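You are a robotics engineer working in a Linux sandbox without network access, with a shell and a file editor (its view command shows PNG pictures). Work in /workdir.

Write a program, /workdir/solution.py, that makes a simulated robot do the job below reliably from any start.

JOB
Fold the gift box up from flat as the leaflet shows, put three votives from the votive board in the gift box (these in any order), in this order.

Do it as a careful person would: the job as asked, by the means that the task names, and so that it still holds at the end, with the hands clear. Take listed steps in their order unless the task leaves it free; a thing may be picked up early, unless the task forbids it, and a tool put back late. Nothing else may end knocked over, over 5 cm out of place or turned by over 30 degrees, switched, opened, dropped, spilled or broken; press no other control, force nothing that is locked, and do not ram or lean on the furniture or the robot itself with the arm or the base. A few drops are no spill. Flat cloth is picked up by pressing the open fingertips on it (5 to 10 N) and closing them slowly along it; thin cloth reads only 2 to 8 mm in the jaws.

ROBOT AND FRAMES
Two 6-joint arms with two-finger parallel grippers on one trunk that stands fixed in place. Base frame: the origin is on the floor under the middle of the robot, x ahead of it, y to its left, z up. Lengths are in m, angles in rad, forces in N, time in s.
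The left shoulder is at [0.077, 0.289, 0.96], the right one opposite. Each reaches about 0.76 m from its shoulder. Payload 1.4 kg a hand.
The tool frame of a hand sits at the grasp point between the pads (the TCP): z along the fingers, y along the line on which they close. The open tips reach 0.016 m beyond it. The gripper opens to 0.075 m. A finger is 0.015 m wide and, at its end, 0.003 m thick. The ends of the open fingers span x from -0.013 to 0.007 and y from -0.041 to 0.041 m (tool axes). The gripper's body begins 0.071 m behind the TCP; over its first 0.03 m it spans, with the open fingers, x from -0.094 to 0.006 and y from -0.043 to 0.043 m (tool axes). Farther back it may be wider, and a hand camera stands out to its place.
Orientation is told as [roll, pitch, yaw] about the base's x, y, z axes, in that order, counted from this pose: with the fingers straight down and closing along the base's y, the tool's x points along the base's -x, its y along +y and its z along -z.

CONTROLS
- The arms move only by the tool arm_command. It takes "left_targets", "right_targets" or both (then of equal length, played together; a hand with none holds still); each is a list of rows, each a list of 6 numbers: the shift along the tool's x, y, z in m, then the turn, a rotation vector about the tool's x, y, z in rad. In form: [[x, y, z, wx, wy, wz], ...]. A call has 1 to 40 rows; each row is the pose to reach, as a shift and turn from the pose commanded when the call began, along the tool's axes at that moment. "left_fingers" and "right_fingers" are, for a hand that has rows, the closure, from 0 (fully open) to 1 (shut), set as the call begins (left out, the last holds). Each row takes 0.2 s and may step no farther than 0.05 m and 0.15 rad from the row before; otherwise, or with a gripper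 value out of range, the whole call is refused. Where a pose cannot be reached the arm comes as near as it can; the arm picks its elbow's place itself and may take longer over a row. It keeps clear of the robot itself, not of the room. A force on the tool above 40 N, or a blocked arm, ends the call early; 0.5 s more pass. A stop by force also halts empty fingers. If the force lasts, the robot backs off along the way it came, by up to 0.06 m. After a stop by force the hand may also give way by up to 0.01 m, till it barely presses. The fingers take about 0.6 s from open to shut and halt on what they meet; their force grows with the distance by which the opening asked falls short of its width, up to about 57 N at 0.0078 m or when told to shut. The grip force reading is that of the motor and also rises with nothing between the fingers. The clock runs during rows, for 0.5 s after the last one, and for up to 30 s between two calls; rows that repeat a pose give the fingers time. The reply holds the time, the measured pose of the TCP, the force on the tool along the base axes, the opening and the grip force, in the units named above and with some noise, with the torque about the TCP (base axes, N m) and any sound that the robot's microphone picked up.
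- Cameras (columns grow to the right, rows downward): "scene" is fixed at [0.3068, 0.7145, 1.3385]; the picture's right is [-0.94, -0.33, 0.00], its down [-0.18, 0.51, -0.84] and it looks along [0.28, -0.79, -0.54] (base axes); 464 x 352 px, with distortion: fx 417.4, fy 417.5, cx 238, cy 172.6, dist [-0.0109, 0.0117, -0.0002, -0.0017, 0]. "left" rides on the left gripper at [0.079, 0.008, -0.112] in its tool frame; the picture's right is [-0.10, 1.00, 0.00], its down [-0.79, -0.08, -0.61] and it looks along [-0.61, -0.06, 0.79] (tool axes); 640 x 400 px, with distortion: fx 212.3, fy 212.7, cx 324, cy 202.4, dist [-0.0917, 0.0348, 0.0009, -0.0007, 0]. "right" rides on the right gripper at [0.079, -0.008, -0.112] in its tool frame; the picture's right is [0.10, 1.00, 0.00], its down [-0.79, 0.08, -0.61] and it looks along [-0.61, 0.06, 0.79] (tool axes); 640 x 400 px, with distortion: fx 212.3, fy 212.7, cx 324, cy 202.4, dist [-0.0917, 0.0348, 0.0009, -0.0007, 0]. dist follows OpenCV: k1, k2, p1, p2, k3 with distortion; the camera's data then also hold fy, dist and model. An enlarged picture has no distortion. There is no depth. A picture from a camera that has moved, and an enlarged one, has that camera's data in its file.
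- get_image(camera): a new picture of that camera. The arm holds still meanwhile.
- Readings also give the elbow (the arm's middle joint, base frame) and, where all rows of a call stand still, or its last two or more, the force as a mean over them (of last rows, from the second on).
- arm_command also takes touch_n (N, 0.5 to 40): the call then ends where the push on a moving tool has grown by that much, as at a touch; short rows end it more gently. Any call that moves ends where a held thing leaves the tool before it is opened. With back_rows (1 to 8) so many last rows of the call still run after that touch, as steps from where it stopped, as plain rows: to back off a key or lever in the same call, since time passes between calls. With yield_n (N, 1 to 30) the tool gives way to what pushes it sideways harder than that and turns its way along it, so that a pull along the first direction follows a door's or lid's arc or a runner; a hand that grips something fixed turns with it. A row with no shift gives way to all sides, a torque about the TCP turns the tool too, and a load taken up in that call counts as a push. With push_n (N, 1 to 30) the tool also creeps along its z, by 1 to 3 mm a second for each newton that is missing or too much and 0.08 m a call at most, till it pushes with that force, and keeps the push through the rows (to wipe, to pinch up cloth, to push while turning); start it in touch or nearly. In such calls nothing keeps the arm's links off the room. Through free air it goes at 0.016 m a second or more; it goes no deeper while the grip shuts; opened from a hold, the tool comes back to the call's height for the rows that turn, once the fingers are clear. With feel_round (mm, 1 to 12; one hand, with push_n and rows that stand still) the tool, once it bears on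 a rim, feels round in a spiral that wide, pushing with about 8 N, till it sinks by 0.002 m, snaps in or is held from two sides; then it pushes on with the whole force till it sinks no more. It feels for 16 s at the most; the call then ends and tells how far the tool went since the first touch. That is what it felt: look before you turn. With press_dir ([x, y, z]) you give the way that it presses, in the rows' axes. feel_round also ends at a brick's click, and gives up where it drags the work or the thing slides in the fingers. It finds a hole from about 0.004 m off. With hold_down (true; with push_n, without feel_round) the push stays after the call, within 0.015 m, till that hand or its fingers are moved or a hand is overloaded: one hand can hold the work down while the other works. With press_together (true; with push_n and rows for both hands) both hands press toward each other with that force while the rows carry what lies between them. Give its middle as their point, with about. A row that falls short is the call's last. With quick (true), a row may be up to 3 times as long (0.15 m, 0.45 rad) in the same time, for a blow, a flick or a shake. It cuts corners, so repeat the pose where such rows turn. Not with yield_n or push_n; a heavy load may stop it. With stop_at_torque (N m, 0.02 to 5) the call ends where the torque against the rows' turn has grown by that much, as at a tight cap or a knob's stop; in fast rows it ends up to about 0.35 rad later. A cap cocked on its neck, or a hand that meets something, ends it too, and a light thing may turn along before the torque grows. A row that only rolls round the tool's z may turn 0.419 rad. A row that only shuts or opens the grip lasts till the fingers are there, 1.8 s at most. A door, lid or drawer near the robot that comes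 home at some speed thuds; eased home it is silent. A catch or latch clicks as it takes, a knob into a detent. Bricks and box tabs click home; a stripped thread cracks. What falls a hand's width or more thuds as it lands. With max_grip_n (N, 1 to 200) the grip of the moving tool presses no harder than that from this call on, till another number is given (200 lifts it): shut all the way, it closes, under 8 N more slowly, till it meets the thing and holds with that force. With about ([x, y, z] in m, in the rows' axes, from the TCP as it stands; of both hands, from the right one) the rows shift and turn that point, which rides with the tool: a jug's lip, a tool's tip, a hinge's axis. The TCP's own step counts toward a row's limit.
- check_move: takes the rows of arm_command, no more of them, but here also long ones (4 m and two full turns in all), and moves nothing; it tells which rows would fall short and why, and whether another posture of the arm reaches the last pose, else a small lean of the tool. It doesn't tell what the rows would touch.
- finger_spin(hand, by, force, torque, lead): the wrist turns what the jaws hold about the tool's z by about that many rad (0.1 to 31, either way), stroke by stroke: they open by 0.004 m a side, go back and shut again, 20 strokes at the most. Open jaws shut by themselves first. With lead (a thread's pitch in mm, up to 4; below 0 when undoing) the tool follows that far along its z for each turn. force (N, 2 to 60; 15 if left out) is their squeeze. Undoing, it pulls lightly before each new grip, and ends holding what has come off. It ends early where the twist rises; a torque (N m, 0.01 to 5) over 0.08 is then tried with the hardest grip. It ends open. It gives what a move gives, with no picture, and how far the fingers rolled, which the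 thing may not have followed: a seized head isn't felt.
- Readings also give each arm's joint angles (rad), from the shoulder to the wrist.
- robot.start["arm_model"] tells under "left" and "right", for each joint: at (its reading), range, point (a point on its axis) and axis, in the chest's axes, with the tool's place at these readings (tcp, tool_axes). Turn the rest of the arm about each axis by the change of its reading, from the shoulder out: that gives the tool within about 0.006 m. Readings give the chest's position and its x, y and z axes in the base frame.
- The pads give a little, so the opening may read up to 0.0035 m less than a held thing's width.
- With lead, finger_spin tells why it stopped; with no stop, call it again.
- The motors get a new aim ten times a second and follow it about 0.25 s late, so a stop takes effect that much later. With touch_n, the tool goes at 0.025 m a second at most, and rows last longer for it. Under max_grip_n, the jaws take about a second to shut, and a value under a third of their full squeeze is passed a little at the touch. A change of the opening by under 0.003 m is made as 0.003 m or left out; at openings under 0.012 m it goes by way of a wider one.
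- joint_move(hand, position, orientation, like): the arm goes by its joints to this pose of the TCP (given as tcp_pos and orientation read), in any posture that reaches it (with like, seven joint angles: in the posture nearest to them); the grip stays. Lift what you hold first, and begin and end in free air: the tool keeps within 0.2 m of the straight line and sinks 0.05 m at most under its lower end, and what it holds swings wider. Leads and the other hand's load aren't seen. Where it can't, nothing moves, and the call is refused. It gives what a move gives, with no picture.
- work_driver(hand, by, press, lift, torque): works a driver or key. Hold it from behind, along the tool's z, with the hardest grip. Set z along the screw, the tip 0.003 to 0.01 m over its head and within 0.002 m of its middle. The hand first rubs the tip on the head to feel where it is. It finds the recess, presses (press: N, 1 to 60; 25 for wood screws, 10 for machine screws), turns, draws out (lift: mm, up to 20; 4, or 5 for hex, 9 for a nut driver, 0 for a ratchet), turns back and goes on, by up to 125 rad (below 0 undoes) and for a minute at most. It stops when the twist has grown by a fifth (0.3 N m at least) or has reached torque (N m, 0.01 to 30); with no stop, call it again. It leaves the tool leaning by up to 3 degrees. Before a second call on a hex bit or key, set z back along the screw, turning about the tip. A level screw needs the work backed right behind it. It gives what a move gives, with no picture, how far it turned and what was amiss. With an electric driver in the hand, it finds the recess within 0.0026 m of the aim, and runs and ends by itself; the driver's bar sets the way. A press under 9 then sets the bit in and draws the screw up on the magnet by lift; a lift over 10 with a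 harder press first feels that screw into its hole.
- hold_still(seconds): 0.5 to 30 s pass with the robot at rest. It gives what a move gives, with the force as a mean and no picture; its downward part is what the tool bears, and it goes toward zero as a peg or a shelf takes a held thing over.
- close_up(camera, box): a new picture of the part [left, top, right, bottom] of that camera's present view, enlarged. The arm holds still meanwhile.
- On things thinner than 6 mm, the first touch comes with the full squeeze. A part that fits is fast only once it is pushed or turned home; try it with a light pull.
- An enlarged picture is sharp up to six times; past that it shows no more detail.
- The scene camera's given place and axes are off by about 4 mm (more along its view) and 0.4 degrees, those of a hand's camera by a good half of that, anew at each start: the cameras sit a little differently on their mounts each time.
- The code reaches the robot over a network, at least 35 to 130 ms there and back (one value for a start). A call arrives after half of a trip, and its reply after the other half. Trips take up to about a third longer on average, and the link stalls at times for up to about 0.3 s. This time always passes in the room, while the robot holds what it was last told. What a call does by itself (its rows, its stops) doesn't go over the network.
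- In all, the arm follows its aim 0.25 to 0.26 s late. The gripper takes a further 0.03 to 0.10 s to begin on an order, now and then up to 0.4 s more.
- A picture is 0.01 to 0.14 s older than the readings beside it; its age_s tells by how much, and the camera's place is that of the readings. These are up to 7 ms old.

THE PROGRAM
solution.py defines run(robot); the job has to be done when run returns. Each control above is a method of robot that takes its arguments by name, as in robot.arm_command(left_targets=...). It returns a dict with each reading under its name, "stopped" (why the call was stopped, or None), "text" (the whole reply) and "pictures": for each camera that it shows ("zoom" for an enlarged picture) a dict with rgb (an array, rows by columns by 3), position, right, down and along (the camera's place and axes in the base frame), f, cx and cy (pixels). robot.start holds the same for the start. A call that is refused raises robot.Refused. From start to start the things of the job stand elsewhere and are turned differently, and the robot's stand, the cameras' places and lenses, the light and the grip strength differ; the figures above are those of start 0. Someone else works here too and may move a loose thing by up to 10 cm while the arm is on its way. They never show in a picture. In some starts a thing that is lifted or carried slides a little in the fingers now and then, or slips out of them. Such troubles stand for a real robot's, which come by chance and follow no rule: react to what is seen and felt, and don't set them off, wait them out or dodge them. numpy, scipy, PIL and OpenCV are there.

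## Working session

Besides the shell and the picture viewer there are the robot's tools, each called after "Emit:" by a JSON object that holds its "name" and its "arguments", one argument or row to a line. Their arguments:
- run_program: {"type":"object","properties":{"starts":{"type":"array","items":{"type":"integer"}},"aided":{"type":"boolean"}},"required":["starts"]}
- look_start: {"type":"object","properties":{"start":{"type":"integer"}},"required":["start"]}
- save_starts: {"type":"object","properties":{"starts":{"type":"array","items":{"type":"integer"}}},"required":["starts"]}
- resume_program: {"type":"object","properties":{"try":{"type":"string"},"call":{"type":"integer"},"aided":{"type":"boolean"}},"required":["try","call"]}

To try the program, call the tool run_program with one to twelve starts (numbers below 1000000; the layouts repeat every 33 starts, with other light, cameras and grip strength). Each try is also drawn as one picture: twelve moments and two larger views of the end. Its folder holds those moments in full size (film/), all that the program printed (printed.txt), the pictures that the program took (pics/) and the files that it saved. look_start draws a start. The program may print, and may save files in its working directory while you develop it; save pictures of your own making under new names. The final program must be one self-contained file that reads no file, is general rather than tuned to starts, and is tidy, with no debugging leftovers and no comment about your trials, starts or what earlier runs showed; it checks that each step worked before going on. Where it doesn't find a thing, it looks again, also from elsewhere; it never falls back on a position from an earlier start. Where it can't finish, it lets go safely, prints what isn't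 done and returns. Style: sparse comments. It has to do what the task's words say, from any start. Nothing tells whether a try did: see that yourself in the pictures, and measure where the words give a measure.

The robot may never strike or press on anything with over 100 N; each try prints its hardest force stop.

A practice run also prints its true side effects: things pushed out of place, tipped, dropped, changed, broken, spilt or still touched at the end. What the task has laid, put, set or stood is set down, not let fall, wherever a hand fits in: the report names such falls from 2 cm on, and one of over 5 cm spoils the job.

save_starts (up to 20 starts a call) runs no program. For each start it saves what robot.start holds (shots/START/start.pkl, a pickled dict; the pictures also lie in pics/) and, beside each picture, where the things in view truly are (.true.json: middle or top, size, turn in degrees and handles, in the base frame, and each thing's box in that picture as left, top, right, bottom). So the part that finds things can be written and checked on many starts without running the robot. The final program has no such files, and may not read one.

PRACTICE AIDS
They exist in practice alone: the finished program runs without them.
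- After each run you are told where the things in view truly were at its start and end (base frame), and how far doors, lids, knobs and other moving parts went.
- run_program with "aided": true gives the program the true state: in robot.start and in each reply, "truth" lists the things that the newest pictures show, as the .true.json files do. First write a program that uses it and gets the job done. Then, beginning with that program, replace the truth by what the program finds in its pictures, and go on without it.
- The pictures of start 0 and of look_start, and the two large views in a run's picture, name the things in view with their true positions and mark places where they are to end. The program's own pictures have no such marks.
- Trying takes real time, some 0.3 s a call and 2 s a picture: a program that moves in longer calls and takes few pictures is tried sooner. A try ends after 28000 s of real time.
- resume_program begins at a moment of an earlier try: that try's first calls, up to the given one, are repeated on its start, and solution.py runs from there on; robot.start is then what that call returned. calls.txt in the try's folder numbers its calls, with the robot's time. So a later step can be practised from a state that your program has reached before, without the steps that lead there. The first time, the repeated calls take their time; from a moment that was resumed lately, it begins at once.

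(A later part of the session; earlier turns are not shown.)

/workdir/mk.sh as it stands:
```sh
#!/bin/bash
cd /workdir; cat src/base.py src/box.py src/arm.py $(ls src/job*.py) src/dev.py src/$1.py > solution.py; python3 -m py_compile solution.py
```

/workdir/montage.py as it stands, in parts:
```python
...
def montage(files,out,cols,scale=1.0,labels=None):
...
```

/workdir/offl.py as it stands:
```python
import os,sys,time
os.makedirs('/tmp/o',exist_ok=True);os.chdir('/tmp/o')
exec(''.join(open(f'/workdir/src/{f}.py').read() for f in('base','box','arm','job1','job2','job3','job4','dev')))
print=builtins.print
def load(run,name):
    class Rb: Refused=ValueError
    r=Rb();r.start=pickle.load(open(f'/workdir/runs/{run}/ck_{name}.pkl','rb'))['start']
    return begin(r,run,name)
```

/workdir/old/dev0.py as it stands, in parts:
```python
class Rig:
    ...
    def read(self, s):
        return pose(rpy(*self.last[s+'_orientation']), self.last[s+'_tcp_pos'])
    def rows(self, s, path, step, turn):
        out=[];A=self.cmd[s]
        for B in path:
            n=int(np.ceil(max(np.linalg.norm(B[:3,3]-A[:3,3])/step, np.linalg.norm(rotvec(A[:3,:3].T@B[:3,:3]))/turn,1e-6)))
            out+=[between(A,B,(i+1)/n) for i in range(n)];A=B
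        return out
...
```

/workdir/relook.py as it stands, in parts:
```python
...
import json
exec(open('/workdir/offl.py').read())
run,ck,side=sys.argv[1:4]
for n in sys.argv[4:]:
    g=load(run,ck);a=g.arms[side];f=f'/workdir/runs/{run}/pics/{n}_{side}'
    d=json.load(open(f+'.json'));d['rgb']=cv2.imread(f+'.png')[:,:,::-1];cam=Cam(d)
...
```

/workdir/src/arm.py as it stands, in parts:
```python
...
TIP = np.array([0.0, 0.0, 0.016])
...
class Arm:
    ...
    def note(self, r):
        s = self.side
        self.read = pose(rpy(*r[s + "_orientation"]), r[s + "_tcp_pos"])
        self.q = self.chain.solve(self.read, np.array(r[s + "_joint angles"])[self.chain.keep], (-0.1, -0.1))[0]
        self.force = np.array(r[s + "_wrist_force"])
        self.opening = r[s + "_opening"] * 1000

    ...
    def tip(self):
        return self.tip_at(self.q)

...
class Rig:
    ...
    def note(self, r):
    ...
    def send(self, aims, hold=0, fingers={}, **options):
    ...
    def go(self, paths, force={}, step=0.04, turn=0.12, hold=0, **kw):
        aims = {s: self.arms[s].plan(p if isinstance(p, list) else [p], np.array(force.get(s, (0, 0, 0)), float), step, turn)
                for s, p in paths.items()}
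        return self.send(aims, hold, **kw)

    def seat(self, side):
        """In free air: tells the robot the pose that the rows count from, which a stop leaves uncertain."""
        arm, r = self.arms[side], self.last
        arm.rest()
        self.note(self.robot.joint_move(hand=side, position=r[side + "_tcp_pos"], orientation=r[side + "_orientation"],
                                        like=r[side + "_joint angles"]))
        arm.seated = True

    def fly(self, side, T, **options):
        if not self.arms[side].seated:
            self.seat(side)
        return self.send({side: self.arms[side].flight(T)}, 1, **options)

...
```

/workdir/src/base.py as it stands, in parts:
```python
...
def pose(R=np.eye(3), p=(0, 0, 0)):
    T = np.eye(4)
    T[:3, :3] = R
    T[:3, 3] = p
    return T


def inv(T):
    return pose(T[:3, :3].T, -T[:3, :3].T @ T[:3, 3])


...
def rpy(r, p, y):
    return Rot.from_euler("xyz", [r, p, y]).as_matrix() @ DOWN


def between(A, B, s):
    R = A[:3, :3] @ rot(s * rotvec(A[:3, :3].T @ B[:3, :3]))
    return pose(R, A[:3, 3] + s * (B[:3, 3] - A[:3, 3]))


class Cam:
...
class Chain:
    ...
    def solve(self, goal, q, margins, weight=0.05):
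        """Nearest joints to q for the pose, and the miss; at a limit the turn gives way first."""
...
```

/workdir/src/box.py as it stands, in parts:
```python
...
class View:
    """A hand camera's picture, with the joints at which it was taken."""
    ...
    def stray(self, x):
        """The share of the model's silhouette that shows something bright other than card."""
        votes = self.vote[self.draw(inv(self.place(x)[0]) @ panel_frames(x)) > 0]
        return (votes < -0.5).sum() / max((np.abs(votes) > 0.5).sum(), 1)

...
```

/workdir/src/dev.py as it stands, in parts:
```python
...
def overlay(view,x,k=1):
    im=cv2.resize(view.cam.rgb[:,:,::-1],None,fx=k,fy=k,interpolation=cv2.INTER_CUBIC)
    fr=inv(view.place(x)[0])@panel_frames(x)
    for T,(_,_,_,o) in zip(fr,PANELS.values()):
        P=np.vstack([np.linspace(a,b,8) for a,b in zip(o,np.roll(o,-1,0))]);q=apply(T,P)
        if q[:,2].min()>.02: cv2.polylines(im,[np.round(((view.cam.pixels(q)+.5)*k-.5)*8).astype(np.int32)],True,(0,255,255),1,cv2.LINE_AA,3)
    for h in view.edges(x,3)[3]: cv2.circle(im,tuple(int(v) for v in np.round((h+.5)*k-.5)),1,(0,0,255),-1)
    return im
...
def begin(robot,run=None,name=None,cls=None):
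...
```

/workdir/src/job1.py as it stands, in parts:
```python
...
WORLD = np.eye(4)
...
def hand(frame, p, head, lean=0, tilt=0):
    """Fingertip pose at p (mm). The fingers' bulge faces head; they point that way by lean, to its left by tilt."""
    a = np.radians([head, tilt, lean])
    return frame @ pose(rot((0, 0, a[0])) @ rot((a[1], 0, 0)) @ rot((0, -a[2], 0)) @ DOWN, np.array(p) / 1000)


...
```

View /workdir/v/m.png

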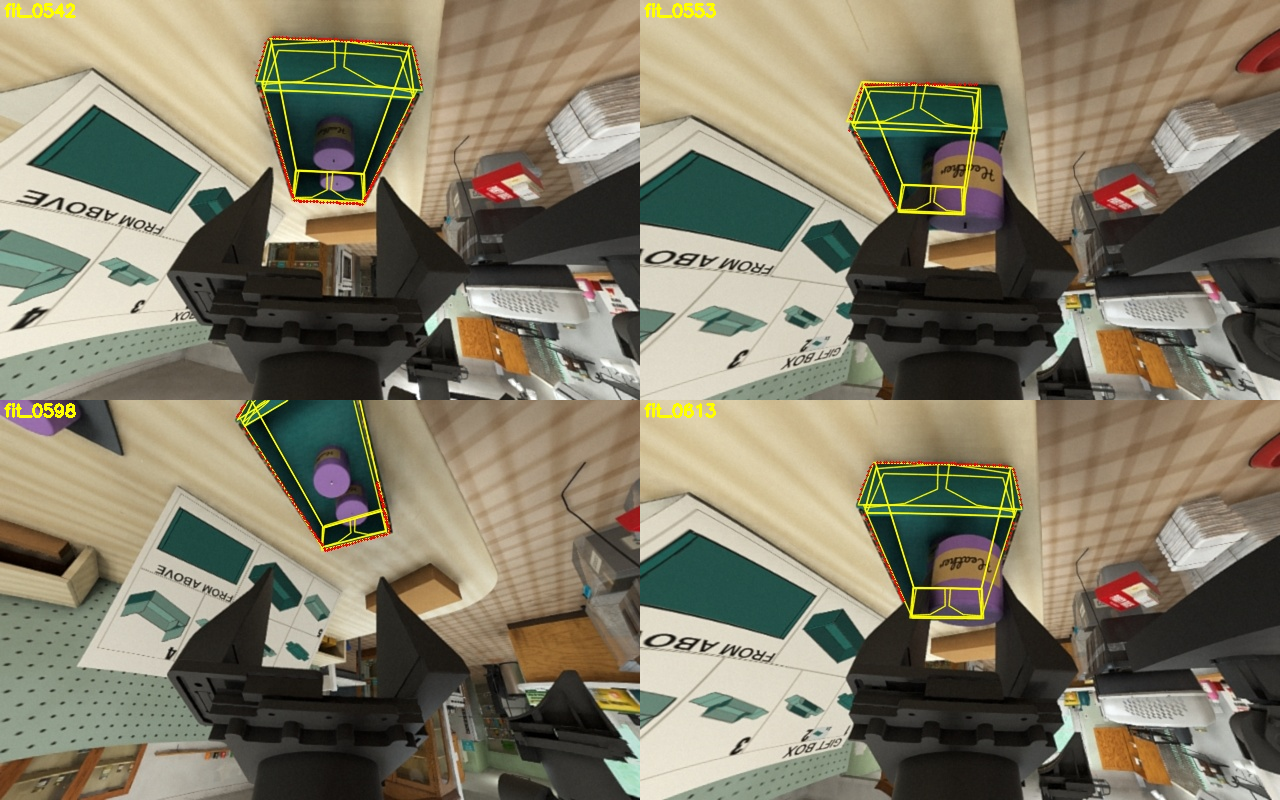

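```bash
cd /workdir && cat > prior.py <<'EOF'
# draws a checkpoint's belief over saved pictures: python3 prior.py run ck side pic...
import json,glob
exec(open('/workdir/offl.py').read())
run,ck,side=sys.argv[1:4]
g=load(run,ck);a=g.arms[side];ims=[]
for n in sys.argv[4:]:
    f=f'/workdir/runs/{run}/pics/{n}_{side}'
    d=json.load(open(f+'.json'));d['rgb']=cv2.imread(f+'.png')[:,:,::-1];cam=Cam(d)
    T=cam.T@inv(a.camera);v=T[:3,3]-a.chain.point[0];q=np.array([-np.arctan2(v[1],v[0]),.6,1.6,1,np.pi/2,0])
    for _ in range(3): q,miss=a.chain.solve(T,q,(-.1,-.1))
    a.q=q;v=View(cam,a);print(n,a.tip[:3,3].round(3),np.degrees(a.q).round(1),round(miss,5),round(v.stray(g.box.x),2),d.get('age_s'))
    im=overlay(v,g.box.x);cv2.putText(im,n,(5,20),0,.7,(0,255,255),2);ims.append(im)
print(np.degrees(a.chain.range).round(),np.degrees(a.offset).round(1))
sys.path.insert(0,'/workdir');from montage import montage
montage(ims,'/workdir/v/m2.png',2,1)
EOF
python3 prior.py 101_start87 fill_2 right 601 612 644 674
```

```text
601 [ 0.445 -0.018  0.855] [ 31.4  34.6  88.5  37.6  74.1 -31. ] 1e-05 0.11 0.029
612 [ 0.429 -0.01   0.854] [ 33.2  35.2  87.   41.1  74.1 -29.9] 0.0 0.54 0.039
644 [ 0.432 -0.007  0.855] [ 33.3  36.1  85.4  41.9  74.1 -30. ] 0.0 0.49 0.035
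674 [ 0.431 -0.008  0.853] [ 33.3  36.4  85.2  42.1  74.1 -30.3] 0.0 0.35 0.034
[[-148.  173.]
 [ -88.  118.]
 [   2.  175.]
 [ -88.   88.]
 [   2.  178.]
 [-118.  118.]] [ 1.3 -2.   1.3 -5.4 -0.2  0.8]
```

View /workdir/v/m2.png

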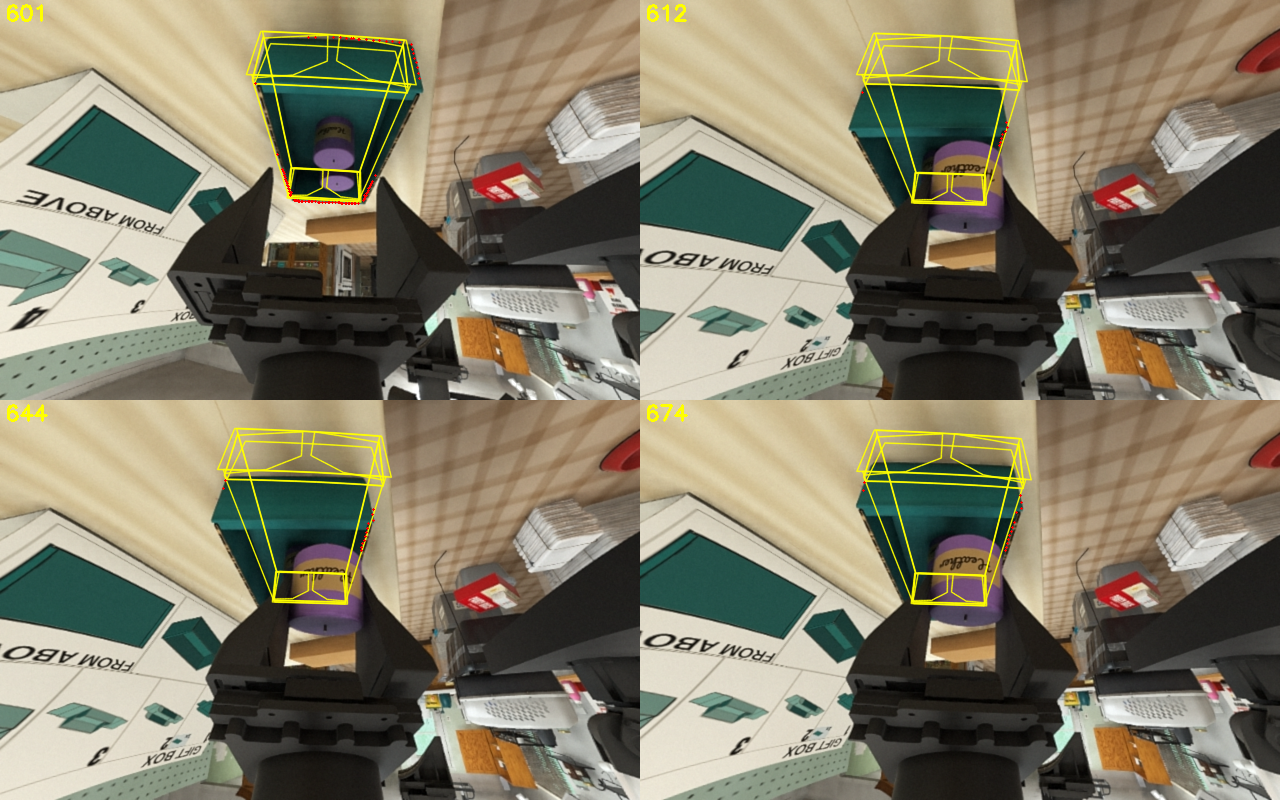

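```bash
cd /workdir && grep -c moving runs/09*/log.txt | grep -v ":0" | head; cat > src/e1.py <<'EOF'
def run(robot):
    def show(r):
        s=''
        if 'right_orientation' in r:
            T=pose(rpy(*r['right_orientation']),r['right_tcp_pos'])@pose(p=TIP)
            s=f"t {r['time']} tip {T[:3,3].round(4)} q {np.degrees(r['right_joint angles']).round(1)} w {r['right_opening']} F {r['right_wrist_force']}"
        if 'pictures' in r and 'right' in r['pictures']: s+=f" cam {np.round(r['pictures']['right']['position'],4)}"
        print(s,[(t['name'],t['centre'],t.get('tilt'),t.get('yaw')) for t in r.get('truth',[]) if t['name'] in('votive','gift box') and (t['centre'][2]>.79 or t['name']!='votive')])
    show(robot.start)
    r=robot.get_image(camera='right');print(list(r),r['text']);show(r)
    for i in range(3):
        show(robot.hold_still(seconds=0.5))
        show(robot.get_image(camera='right'))
EOF
./mk.sh e1
```

```text
(no output)
```

Emit:
{"name": "resume_program", "arguments": {
  "try": "101_start87",
  "call": 552,
  "aided": true
}}

```text
start 87: the program ran to its end; ended at 912 s after 7 calls; force stops 0; side effects: fb votive3 is still touched; picture: runs/102_start87/film.png
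truly, at the start (base frame, m): gift box middle [0.488, 0.06, 0.741], turned -88.0 degrees; votive middle [0.445, -0.266, 0.769], turned -78.0 degrees; gift box inside top [0.492, 0.061, 0.743], turned -88.0 degrees; votive middle [0.615, -0.23, 0.769], turned -78.0 degrees; votive middle [0.53, -0.248, 0.769], turned -78.0 degrees; gift box front wall middle [0.405, 0.058, 0.741], turned to -0.0 degrees (shut 90.0, open 0.0); gift box left front ear middle [0.403, 0.182, 0.741], turned to -0.0 degrees (shut 90.0, open 0.0); gift box right front ear middle [0.41, -0.067, 0.741], turned to -0.0 degrees (shut 90.0, open 0.0); gift box left outer wall middle [0.484, 0.19, 0.741], turned to 0.0 degrees (shut 90.0, open 0.0); gift box right outer wall middle [0.492, -0.069, 0.741], turned to 0.0 degrees (shut 90.0, open 0.0); gift box left wall top middle [0.483, 0.22, 0.741], turned to -0.0 degrees (shut 90.0, open 0.0); gift box right wall top middle [0.493, -0.099, 0.741], turned to -0.0 degrees (shut 90.0, open 0.0); gift box left inner wall middle [0.482, 0.25, 0.741], turned to -0.0 degrees (shut 90.0, open 0.0); gift box right inner wall middle [0.494, -0.129, 0.741], turned to -0.0 degrees (shut 90.0, open 0.0); gift box back wall middle [0.571, 0.063, 0.741], turned to -0.0 degrees (shut 90.0, open 0.0); gift box left back ear middle [0.566, 0.188, 0.741], turned to 0.0 degrees (shut 90.0, open 0.0)
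truly, at the end (base frame, m): gift box middle [0.453, 0.04, 0.741], turned 69.0 degrees; votive middle [0.464, 0.093, 0.766], turned -16.0 degrees; gift box inside top [0.45, 0.041, 0.743], turned 69.0 degrees; votive middle [0.451, 0.037, 0.766], turned -7.0 degrees; votive middle [0.414, -0.027, 0.866], turned -19.0 degrees; gift box left wall top middle [0.417, -0.054, 0.795], turned to 90.4 degrees (shut 90.0, open 0.0); gift box left inner wall middle [0.418, -0.05, 0.768], turned to 88.8 degrees (shut 90.0, open 0.0); gift box left outer wall middle [0.416, -0.057, 0.768], turned to 89.5 degrees (shut 90.0, open 0.0); gift box back wall middle [0.401, 0.06, 0.768], turned to 90.0 degrees (shut 90.0, open 0.0); gift box front wall middle [0.506, 0.019, 0.768], turned to 89.4 degrees (shut 90.0, open 0.0); gift box right wall top middle [0.49, 0.133, 0.795], turned to 89.2 degrees (shut 90.0, open 0.0); gift box right inner wall middle [0.489, 0.129, 0.769], turned to 90.0 degrees (shut 90.0, open 0.0); gift box right outer wall middle [0.491, 0.136, 0.768], turned to 89.5 degrees (shut 90.0, open 0.0); gift box right front ear middle [0.52, 0.121, 0.767], turned to 89.5 degrees (shut 90.0, open 0.0); votive board middle [0.53, -0.248, 0.743], turned -78.0 degrees; mailing box middle [0.536, 0.424, 0.762], turned 7.0 degrees
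truly, parts that move: gift box front wall turns from 90 (shut) to 0 (open) degrees: -0 at the start, -0 to 89.4 on the way, 89.4 at the end; gift box left front ear turns from 90 (shut) to 0 (open) degrees: -0 at the start, -0 to -0 on the way, -0 at the end; gift box right front ear turns from 90 (shut) to 0 (open) degrees: -0 at the start, -0 to 89.5 on the way, 89.5 at the end; gift box left outer wall turns from 90 (shut) to 0 (open) degrees: 0 at the start, 0 to 89.5 on the way, 89.5 at the end; gift box right outer wall turns from 90 (shut) to 0 (open) degrees: 0 at the start, 0 to 89.5 on the way, 89.5 at the end; gift box left wall top turns from 90 (shut) to 0 (open) degrees: -0 at the start, -0 to 90.4 on the way, 90.4 at the end; gift box right wall top turns from 90 (shut) to 0 (open) degrees: -0 at the start, -0 to 89.2 on the way, 89.2 at the end; gift box left inner wall turns from 90 (shut) to 0 (open) degrees: -0 at the start, -0 to 88.8 on the way, 88.8 at the end
```

```bash
cd /workdir && cat runs/102_start87/log.txt
```

```text
t 907.7 tip [ 0.4237 -0.0283  0.8433] q [ 33.1  35.3   0.   86.2  41.1  74.1 -29.8] w 0.0448 F [1.0, 0.1, -1.3] [('gift box', [0.453, 0.04, 0.741], 0, 69.0), ('votive', [0.394, -0.041, 0.844], 7, -19.0)]
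['stopped', 'text', 'taken', 'truth', 'pictures'] taken
 cam [ 0.3851 -0.1487  0.9283] [('gift box', [0.453, 0.04, 0.741], 0, 69.0), ('votive', [0.393, -0.041, 0.844], 7, -19.0)]
t 909.0 tip [ 0.4222 -0.029   0.8433] q [ 33.2  35.3   0.   86.1  41.5  74.1 -30.3] w 0.0448 F [0.8, 0.3, -1.9] [('gift box', [0.453, 0.04, 0.741], 0, 69.0), ('votive', [0.414, -0.027, 0.865], 3, -19.0)]
 cam [ 0.3872 -0.1479  0.9305] [('gift box', [0.453, 0.04, 0.741], 0, 69.0), ('votive', [0.414, -0.027, 0.865], 3, -19.0)]
t 910.1 tip [ 0.4223 -0.0289  0.8435] q [ 33.2  35.3   0.   86.1  41.5  74.1 -30.3] w 0.0448 F [-0.6, -0.4, -2.3] [('gift box', [0.453, 0.04, 0.741], 0, 69.0), ('votive', [0.414, -0.027, 0.866], 3, -19.0)]
 cam [ 0.3873 -0.1478  0.9306] [('gift box', [0.453, 0.04, 0.741], 0, 69.0), ('votive', [0.414, -0.027, 0.866], 3, -19.0)]
t 911.4 tip [ 0.4224 -0.0288  0.8438] q [ 33.2  35.3   0.   86.1  41.5  74.1 -30.3] w 0.0448 F [-0.7, 0.9, -1.6] [('gift box', [0.453, 0.04, 0.741], 0, 69.0), ('votive', [0.414, -0.027, 0.866], 3, -19.0)]
 cam [ 0.3874 -0.1477  0.9308] [('gift box', [0.453, 0.04, 0.741], 0, 69.0), ('votive', [0.414, -0.027, 0.866], 3, -19.0)]
```

```bash
cd /workdir && cat > src/e1.py <<'EOF'
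def run(robot):
    g=begin(robot,'101_start87','fill_2');a=g.arms[R]
    g.note(g.robot.get_image(camera='right'))
    def show(t):
        v=[t for t in g.truth if t['name']=='votive' and t['centre'][2]>.79][0]
        print(f"{t:28s} t {g.last['time']} tip {a.tip[:3,3].round(3)} true-tip {((v['centre']-a.tip[:3,3])*1e3).round()} tilt {v['tilt']} F {a.force}")
    def still(n=2):
        for i in range(n):
            g.note(g.robot.hold_still(seconds=.5));show('   still')
    show('start');g.seat(R);show('seated');still(1)
    near=a.tip.copy();far=hand(WORLD,(640,-215,875),7,30)
    for name,kw in (('hold0',dict(step=.025)),('hold5',dict(step=.025,hold=5)),('slow',dict(step=.012,turn=.06)),('hold0',dict(step=.025))):
        g.go({R:far},**kw);show('far '+name);still()
        g.go({R:near},**kw);show('near '+name);still()
    g.go({R:far},step=.025);still(1)
    for s in np.linspace(0,1,6)[1:]:
        g.go({R:between(far,near,s)},step=.025);show(f'piece {s:.1f}')
    still()
EOF
./mk.sh e1
```

```text
(no output)
```

Emit:
{"name": "resume_program", "arguments": {
  "try": "101_start87",
  "call": 552,
  "aided": true
}}

```text
start 87: the program ran to its end; ended at 972 s after 36 calls; force stops 0; side effects: fb votive3 is still touched; picture: runs/103_start87/film.png
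truly, at the start (base frame, m): gift box middle [0.488, 0.06, 0.741], turned -88.0 degrees; votive middle [0.445, -0.266, 0.769], turned -78.0 degrees; gift box inside top [0.492, 0.061, 0.743], turned -88.0 degrees; votive middle [0.615, -0.23, 0.769], turned -78.0 degrees; votive middle [0.53, -0.248, 0.769], turned -78.0 degrees; gift box front wall middle [0.405, 0.058, 0.741], turned to -0.0 degrees (shut 90.0, open 0.0); gift box left front ear middle [0.403, 0.182, 0.741], turned to -0.0 degrees (shut 90.0, open 0.0); gift box right front ear middle [0.41, -0.067, 0.741], turned to -0.0 degrees (shut 90.0, open 0.0); gift box left outer wall middle [0.484, 0.19, 0.741], turned to 0.0 degrees (shut 90.0, open 0.0); gift box right outer wall middle [0.492, -0.069, 0.741], turned to 0.0 degrees (shut 90.0, open 0.0); gift box left wall top middle [0.483, 0.22, 0.741], turned to -0.0 degrees (shut 90.0, open 0.0); gift box right wall top middle [0.493, -0.099, 0.741], turned to -0.0 degrees (shut 90.0, open 0.0); gift box left inner wall middle [0.482, 0.25, 0.741], turned to -0.0 degrees (shut 90.0, open 0.0); gift box right inner wall middle [0.494, -0.129, 0.741], turned to -0.0 degrees (shut 90.0, open 0.0); gift box back wall middle [0.571, 0.063, 0.741], turned to -0.0 degrees (shut 90.0, open 0.0); gift box left back ear middle [0.566, 0.188, 0.741], turned to 0.0 degrees (shut 90.0, open 0.0)
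truly, at the end (base frame, m): gift box middle [0.453, 0.04, 0.741], turned 69.0 degrees; votive middle [0.464, 0.093, 0.766], turned -16.0 degrees; gift box inside top [0.45, 0.041, 0.743], turned 69.0 degrees; votive middle [0.451, 0.037, 0.766], turned -7.0 degrees; votive middle [0.407, -0.031, 0.851], turned -13.0 degrees; gift box left wall top middle [0.417, -0.054, 0.795], turned to 90.4 degrees (shut 90.0, open 0.0); gift box left inner wall middle [0.418, -0.05, 0.768], turned to 88.8 degrees (shut 90.0, open 0.0); gift box left outer wall middle [0.416, -0.057, 0.768], turned to 89.5 degrees (shut 90.0, open 0.0); gift box back wall middle [0.401, 0.06, 0.768], turned to 90.0 degrees (shut 90.0, open 0.0); gift box front wall middle [0.506, 0.019, 0.768], turned to 89.4 degrees (shut 90.0, open 0.0); gift box right wall top middle [0.49, 0.133, 0.795], turned to 89.2 degrees (shut 90.0, open 0.0); gift box right outer wall middle [0.491, 0.136, 0.768], turned to 89.5 degrees (shut 90.0, open 0.0); votive board middle [0.53, -0.248, 0.743], turned -78.0 degrees; mailing box middle [0.536, 0.424, 0.762], turned 7.0 degrees; gift box leaflet middle [0.755, 0.09, 0.873], turned -94.0 degrees
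truly, parts that move: gift box front wall turns from 90 (shut) to 0 (open) degrees: -0 at the start, -0 to 89.4 on the way, 89.4 at the end; gift box left front ear turns from 90 (shut) to 0 (open) degrees: -0 at the start, -0 to -0 on the way, -0 at the end; gift box right front ear turns from 90 (shut) to 0 (open) degrees: -0 at the start, -0 to -0 on the way, -0 at the end; gift box left outer wall turns from 90 (shut) to 0 (open) degrees: 0 at the start, 0 to 89.5 on the way, 89.5 at the end; gift box right outer wall turns from 90 (shut) to 0 (open) degrees: 0 at the start, 0 to 89.5 on the way, 89.5 at the end; gift box left wall top turns from 90 (shut) to 0 (open) degrees: -0 at the start, -0 to 90.4 on the way, 90.4 at the end; gift box right wall top turns from 90 (shut) to 0 (open) degrees: -0 at the start, -0 to 89.2 on the way, 89.2 at the end; gift box left inner wall turns from 90 (shut) to 0 (open) degrees: -0 at the start, -0 to 88.8 on the way, 88.8 at the end
```

```bash
cd /workdir && cat runs/103_start87/log.txt
```

```text
start                        t 907.7 tip [ 0.433 -0.008  0.857] true-tip [-40. -33. -15.] tilt 6 F [ 1.1  0.1 -1.2]
seated                       t 908.7 tip [ 0.428 -0.012  0.852] true-tip [-18. -18.   8.] tilt 3 F [-1.9 -0.8 -1. ]
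   still                     t 909.8 tip [ 0.428 -0.012  0.852] true-tip [-18. -17.   8.] tilt 3 F [-1.7 -1.3 -1.7]
far hold0                    t 912.8 tip [ 0.638 -0.214  0.874] true-tip [-18. -16.  27.] tilt 4 F [-4.4 -0.8 -1.1]
   still                     t 913.9 tip [ 0.637 -0.215  0.872] true-tip [-37. -17.   3.] tilt 0 F [1.2 0.3 0.4]
   still                     t 915.0 tip [ 0.636 -0.216  0.871] true-tip [-37. -17.   3.] tilt 0 F [ 1.7 -0.4 -0.3]
near hold0                   t 918.1 tip [ 0.418 -0.018  0.839] true-tip [-17. -17.   7.] tilt 6 F [ 0.8  0.2 -1.4]
   still                     t 919.2 tip [ 0.418 -0.017  0.839] true-tip [-17. -18.   8.] tilt 6 F [-0.2 -0.5 -2.1]
   still                     t 920.3 tip [ 0.418 -0.017  0.839] true-tip [-17. -18.   8.] tilt 6 F [ 1.2  0.9 -2. ]
far hold5                    t 924.3 tip [ 0.644 -0.217  0.88 ] true-tip [-34. -17.   6.] tilt 2 F [ 1.2 -0.3  0.7]
   still                     t 925.4 tip [ 0.642 -0.217  0.876] true-tip [-37. -17.   3.] tilt 1 F [ 0.  -0.4  1.2]
   still                     t 926.5 tip [ 0.642 -0.217  0.876] true-tip [-37. -17.   3.] tilt 1 F [0.9 0.3 0.5]
near hold5                   t 930.5 tip [ 0.416 -0.015  0.838] true-tip [-17. -17.   7.] tilt 6 F [-0.4  1.  -1.9]
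   still                     t 931.6 tip [ 0.416 -0.015  0.838] true-tip [-17. -17.   7.] tilt 6 F [ 0.3  0.  -2.3]
   still                     t 932.7 tip [ 0.416 -0.015  0.838] true-tip [-17. -17.   7.] tilt 6 F [-0.3  0.3 -2.1]
far slow                     t 938.4 tip [ 0.639 -0.215  0.875] true-tip [-26. -15.  18.] tilt 3 F [-3.9 -0.5 -1. ]
   still                     t 939.5 tip [ 0.642 -0.215  0.88 ] true-tip [-37. -16.   3.] tilt 2 F [ 0.6  0.4 -0.6]
   still                     t 940.6 tip [ 0.642 -0.215  0.88 ] true-tip [-37. -16.   2.] tilt 2 F [ 0.4 -0.1 -0.2]
near slow                    t 946.2 tip [ 0.425 -0.013  0.846] true-tip [-17. -17.   7.] tilt 4 F [ 2.9  3.2 -0.1]
   still                     t 947.4 tip [ 0.425 -0.013  0.846] true-tip [-17. -17.   8.] tilt 4 F [ 2.8  1.2 -0.1]
   still                     t 948.5 tip [ 0.424 -0.013  0.846] true-tip [-16. -17.   8.] tilt 4 F [ 3.   1.9 -1.6]
far hold0                    t 951.5 tip [ 0.641 -0.217  0.874] true-tip [-17. -15.  30.] tilt 5 F [-4.4 -1.3 -1.6]
   still                     t 952.6 tip [ 0.638 -0.218  0.867] true-tip [-33. -16.  10.] tilt 0 F [ 3.7  0.9 -0.1]
   still                     t 953.7 tip [ 0.636 -0.218  0.865] true-tip [-39. -17.   2.] tilt 2 F [ 3.1 -0.5 -0.5]
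near hold0                   t 956.7 tip [ 0.415 -0.019  0.835] true-tip [-24. -22.   1.] tilt 8 F [-1.1  1.7 -1.4]
   still                     t 957.9 tip [ 0.416 -0.018  0.838] true-tip [-17. -17.   7.] tilt 6 F [ 0.   0.  -2.9]
   still                     t 959.0 tip [ 0.416 -0.017  0.838] true-tip [-17. -18.   7.] tilt 6 F [-1.  -0.6 -1.3]
   still                     t 963.1 tip [ 0.637 -0.217  0.863] true-tip [-29. -16.  11.] tilt 2 F [ 4.6  2.  -0.1]
piece 0.2                    t 964.3 tip [ 0.596 -0.174  0.869] true-tip [-58. -25. -27.] tilt 4 F [ 1.8  0.8 -1. ]
piece 0.4                    t 965.6 tip [ 0.544 -0.138  0.851] true-tip [-41. -24. -10.] tilt 5 F [ 1.1  0.5 -2.3]
piece 0.6                    t 966.8 tip [ 0.507 -0.094  0.851] true-tip [-22. -19.   4.] tilt 2 F [ 2.5  1.7 -0.9]
piece 0.8                    t 968.0 tip [ 0.467 -0.053  0.848] true-tip [-20. -19.   5.] tilt 3 F [3.1 1.6 0. ]
piece 1.0                    t 969.2 tip [ 0.424 -0.014  0.846] true-tip [-17. -17.   5.] tilt 4 F [ 2.3  1.3 -1.9]
   still                     t 970.4 tip [ 0.423 -0.013  0.846] true-tip [-16. -18.   5.] tilt 4 F [ 2.7  1.5 -0.9]
   still                     t 971.5 tip [ 0.423 -0.013  0.846] true-tip [-16. -18.   5.] tilt 4 F [ 2.4  2.  -0.5]
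```

```bash
cd /workdir && cat > src/e1.py <<'EOF'
import time
def run(robot):
    g=begin(robot,'101_start87','fill_2');a=g.arms[R]
    g.note(g.robot.get_image(camera='right'))
    def dev():
        v=[t for t in g.truth if t['name']=='votive' and t['centre'][2]>.79][0]
        return (np.array(v['centre'])-a.tip[:3,3])*1e3
    def watch(name,n=3):
        t0=g.last['time'];rows=[(0,dev(),a.tip[:3,3]*1e3,np.degrees(a.q))]
        for i in range(n):
            g.send({R:[a.aim]});rows.append((g.last['time']-t0,dev(),a.tip[:3,3]*1e3,np.degrees(a.q)))
        print(f'{name:14s}',rows[-1][3].round().astype(int),rows[-1][1].round().astype(int),' '.join(f'{t:.1f}s {(d-rows[-1][1]).round().astype(int)}/{np.linalg.norm(p-rows[-1][2]):.0f}' for t,d,p,q in rows[:-1]))
    g.seat(R)
    P={'near':(430,-10,870,70,28),'far':(640,-215,875,7,30),'mid':(520,-230,875,7,20),'vfar':(665,-215,875,7,30),'in':(380,-260,875,5,5),'side':(400,0,900,42,12),'m2':(560,-230,875,7,15),'high':(470,-270,990,3,9)}
    for k in 'far near vfar near mid in mid m2 in side in high far high side m2 far m2'.split():
        x,y,z,h,l=P[k]
        g.fly(R,hand(WORLD,(x,y,z),h,l));watch(k)
    for k in 'in far in'.split():
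        x,y,z,h,l=P[k]
        g.go({R:hand(WORLD,(x,y,z),h,l)},step=.025);watch('go '+k,4)
EOF
./mk.sh e1
```

```text
(no output)
```

Emit:
{"name": "resume_program", "arguments": {
  "try": "101_start87",
  "call": 552,
  "aided": true
}}

```text
start 87: the program ran to its end; ended at 1034 s after 89 calls; force stops 0; side effects: fb votive3 is still touched; picture: runs/104_start87/film.png
truly, at the start (base frame, m): gift box middle [0.488, 0.06, 0.741], turned -88.0 degrees; votive middle [0.445, -0.266, 0.769], turned -78.0 degrees; gift box inside top [0.492, 0.061, 0.743], turned -88.0 degrees; votive middle [0.615, -0.23, 0.769], turned -78.0 degrees; votive middle [0.53, -0.248, 0.769], turned -78.0 degrees; gift box front wall middle [0.405, 0.058, 0.741], turned to -0.0 degrees (shut 90.0, open 0.0); gift box left front ear middle [0.403, 0.182, 0.741], turned to -0.0 degrees (shut 90.0, open 0.0); gift box right front ear middle [0.41, -0.067, 0.741], turned to -0.0 degrees (shut 90.0, open 0.0); gift box left outer wall middle [0.484, 0.19, 0.741], turned to 0.0 degrees (shut 90.0, open 0.0); gift box right outer wall middle [0.492, -0.069, 0.741], turned to 0.0 degrees (shut 90.0, open 0.0); gift box left wall top middle [0.483, 0.22, 0.741], turned to -0.0 degrees (shut 90.0, open 0.0); gift box right wall top middle [0.493, -0.099, 0.741], turned to -0.0 degrees (shut 90.0, open 0.0); gift box left inner wall middle [0.482, 0.25, 0.741], turned to -0.0 degrees (shut 90.0, open 0.0); gift box right inner wall middle [0.494, -0.129, 0.741], turned to -0.0 degrees (shut 90.0, open 0.0); gift box back wall middle [0.571, 0.063, 0.741], turned to -0.0 degrees (shut 90.0, open 0.0); gift box left back ear middle [0.566, 0.188, 0.741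], turned to 0.0 degrees (shut 90.0, open 0.0)
truly, at the end (base frame, m): gift box middle [0.453, 0.04, 0.741], turned 69.0 degrees; votive middle [0.464, 0.093, 0.766], turned -16.0 degrees; gift box inside top [0.45, 0.041, 0.743], turned 69.0 degrees; votive middle [0.451, 0.037, 0.766], turned -7.0 degrees; votive middle [0.348, -0.268, 0.874], turned -77.0 degrees; votive board middle [0.53, -0.248, 0.743], turned -78.0 degrees; gift box left wall top middle [0.417, -0.054, 0.795], turned to 90.4 degrees (shut 90.0, open 0.0); gift box left outer wall middle [0.416, -0.057, 0.768], turned to 89.5 degrees (shut 90.0, open 0.0); gift box left inner wall middle [0.418, -0.05, 0.768], turned to 88.8 degrees (shut 90.0, open 0.0); mailing box middle [0.536, 0.424, 0.762], turned 7.0 degrees; gift box front wall middle [0.506, 0.019, 0.768], turned to 89.4 degrees (shut 90.0, open 0.0); gift box back wall middle [0.401, 0.06, 0.768], turned to 90.0 degrees (shut 90.0, open 0.0); gift box right back ear middle [0.461, 0.144, 0.767], turned to 89.5 degrees (shut 90.0, open 0.0); gift box right wall top middle [0.49, 0.133, 0.795], turned to 89.2 degrees (shut 90.0, open 0.0); gift box right outer wall middle [0.491, 0.136, 0.768], turned to 89.5 degrees (shut 90.0, open 0.0); gift box right inner wall middle [0.489, 0.129, 0.769], turned to 90.0 degrees (shut 90.0, open 0.0)
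truly, parts that move: gift box front wall turns from 90 (shut) to 0 (open) degrees: -0 at the start, -0 to 89.4 on the way, 89.4 at the end; gift box left front ear turns from 90 (shut) to 0 (open) degrees: -0 at the start, -0 to -0 on the way, -0 at the end; gift box right front ear turns from 90 (shut) to 0 (open) degrees: -0 at the start, -0 to -0 on the way, -0 at the end; gift box left outer wall turns from 90 (shut) to 0 (open) degrees: 0 at the start, 0 to 89.5 on the way, 89.5 at the end; gift box right outer wall turns from 90 (shut) to 0 (open) degrees: 0 at the start, 0 to 89.5 on the way, 89.5 at the end; gift box left wall top turns from 90 (shut) to 0 (open) degrees: -0 at the start, -0 to 90.4 on the way, 90.4 at the end; gift box right wall top turns from 90 (shut) to 0 (open) degrees: -0 at the start, -0 to 89.2 on the way, 89.2 at the end; gift box left inner wall turns from 90 (shut) to 0 (open) degrees: -0 at the start, -0 to 88.8 on the way, 88.8 at the end
```

```bash
cd /workdir && cat runs/104_start87/log.txt
```

```text
far            [ 7 60 38 58 91  0] [-39 -17   4] 0.0s [7 1 7]/3 0.9s [0 0 0]/0 1.7s [0 0 0]/0
near           [ 34  34  87  43  74 -33] [-17 -17   8] 0.0s [-1  0  0]/1 0.8s [0 0 0]/0 1.6s [0 0 0]/0
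vfar           [ 7 71 24 61 91  0] [-32 -16  36] 0.0s [21  2 17]/9 0.8s [28  4 43]/10 1.6s [19  2 29]/1
near           [ 34  34  87  43  74 -33] [-17 -18   9] 0.0s [-28 -20 -27]/6 0.8s [-6 -4 -6]/4 1.6s [0 0 0]/0
mid            [ 7 37 79 51 91  0] [-27 -13  11] 0.0s [1 0 0]/1 0.8s [0 0 0]/0 1.6s [0 0 0]/0
in             [  6  21 102  59  90   1] [-20  -9  11] 0.0s [-1  0  0]/0 0.8s [0 0 0]/0 1.6s [0 0 0]/0
mid            [ 8 38 77 52 91  1] [-26 -14   6] 0.0s [1 0 0]/1 0.8s [0 0 0]/0 1.6s [0 0 0]/0
m2             [ 7 54 48 70 90  0] [-31 -14   3] 0.0s [0 0 0]/0 0.8s [0 0 0]/0 1.6s [0 0 0]/0
in             [  6  21 102  59  90   2] [-20  -9  11] 0.0s [0 0 0]/0 0.8s [0 0 0]/0 1.6s [0 0 0]/0
side           [40 42 64 69 90 -1] [-18 -12   4] 0.0s [-1  0  0]/0 0.9s [0 0 0]/0 1.7s [0 0 0]/0
in             [  5  21 102  58  90   1] [-20  -9  11] 0.0s [0 0 0]/0 0.8s [0 0 0]/0 1.6s [0 0 0]/0
high           [ 3 34 56 85 90  0] [-24 -10   7] 0.0s [1 0 0]/0 0.8s [0 0 0]/0 1.6s [0 0 0]/0
far            [ 7 61 36 58 91  0] [-38 -19  -1] 0.0s [1 0 0]/1 0.8s [0 0 1]/0 1.6s [0 0 1]/0
high           [ 3 33 59 84 90  0] [-23 -10   7] 0.0s [-8  0 -9]/0 0.8s [0 0 0]/0 1.6s [0 0 0]/0
side           [40 42 63 69 89 -2] [-18 -11   5] 0.0s [0 0 0]/0 0.8s [0 0 0]/0 1.7s [0 0 0]/0
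m2             [ 7 54 49 69 91  0] [-29 -14  -2] 0.0s [ 0 -1  0]/1 0.8s [-1  0  0]/0 1.6s [0 0 0]/0
far            [ 7 61 39 57 91  1] [-35 -19  -4] 0.0s [2 0 1]/7 0.8s [0 0 0]/0 1.7s [0 0 0]/0
m2             [ 6 54 48 70 90  0] [-29 -13  -1] 0.0s [-12  -2 -11]/1 0.8s [0 0 0]/0 1.6s [0 0 0]/0
go in          [  6  21 102  58  90   1] [-21  -8   6] 0.0s [0 0 0]/0 0.9s [0 0 0]/0 1.7s [0 0 0]/0 2.5s [0 0 0]/0
go far         [ 7 63 37 59 91  0] [-36 -19  -5] 0.0s [24  3 29]/7 0.8s [18  2 23]/3 1.6s [0 0 0]/0 2.4s [0 0 0]/0
go in          [  6  21 103  59  90   1] [-20  -8   6] 0.0s [-26  -3 -14]/7 0.8s [0 0 0]/1 1.6s [-1  0  0]/0 2.4s [0 0 0]/0
```

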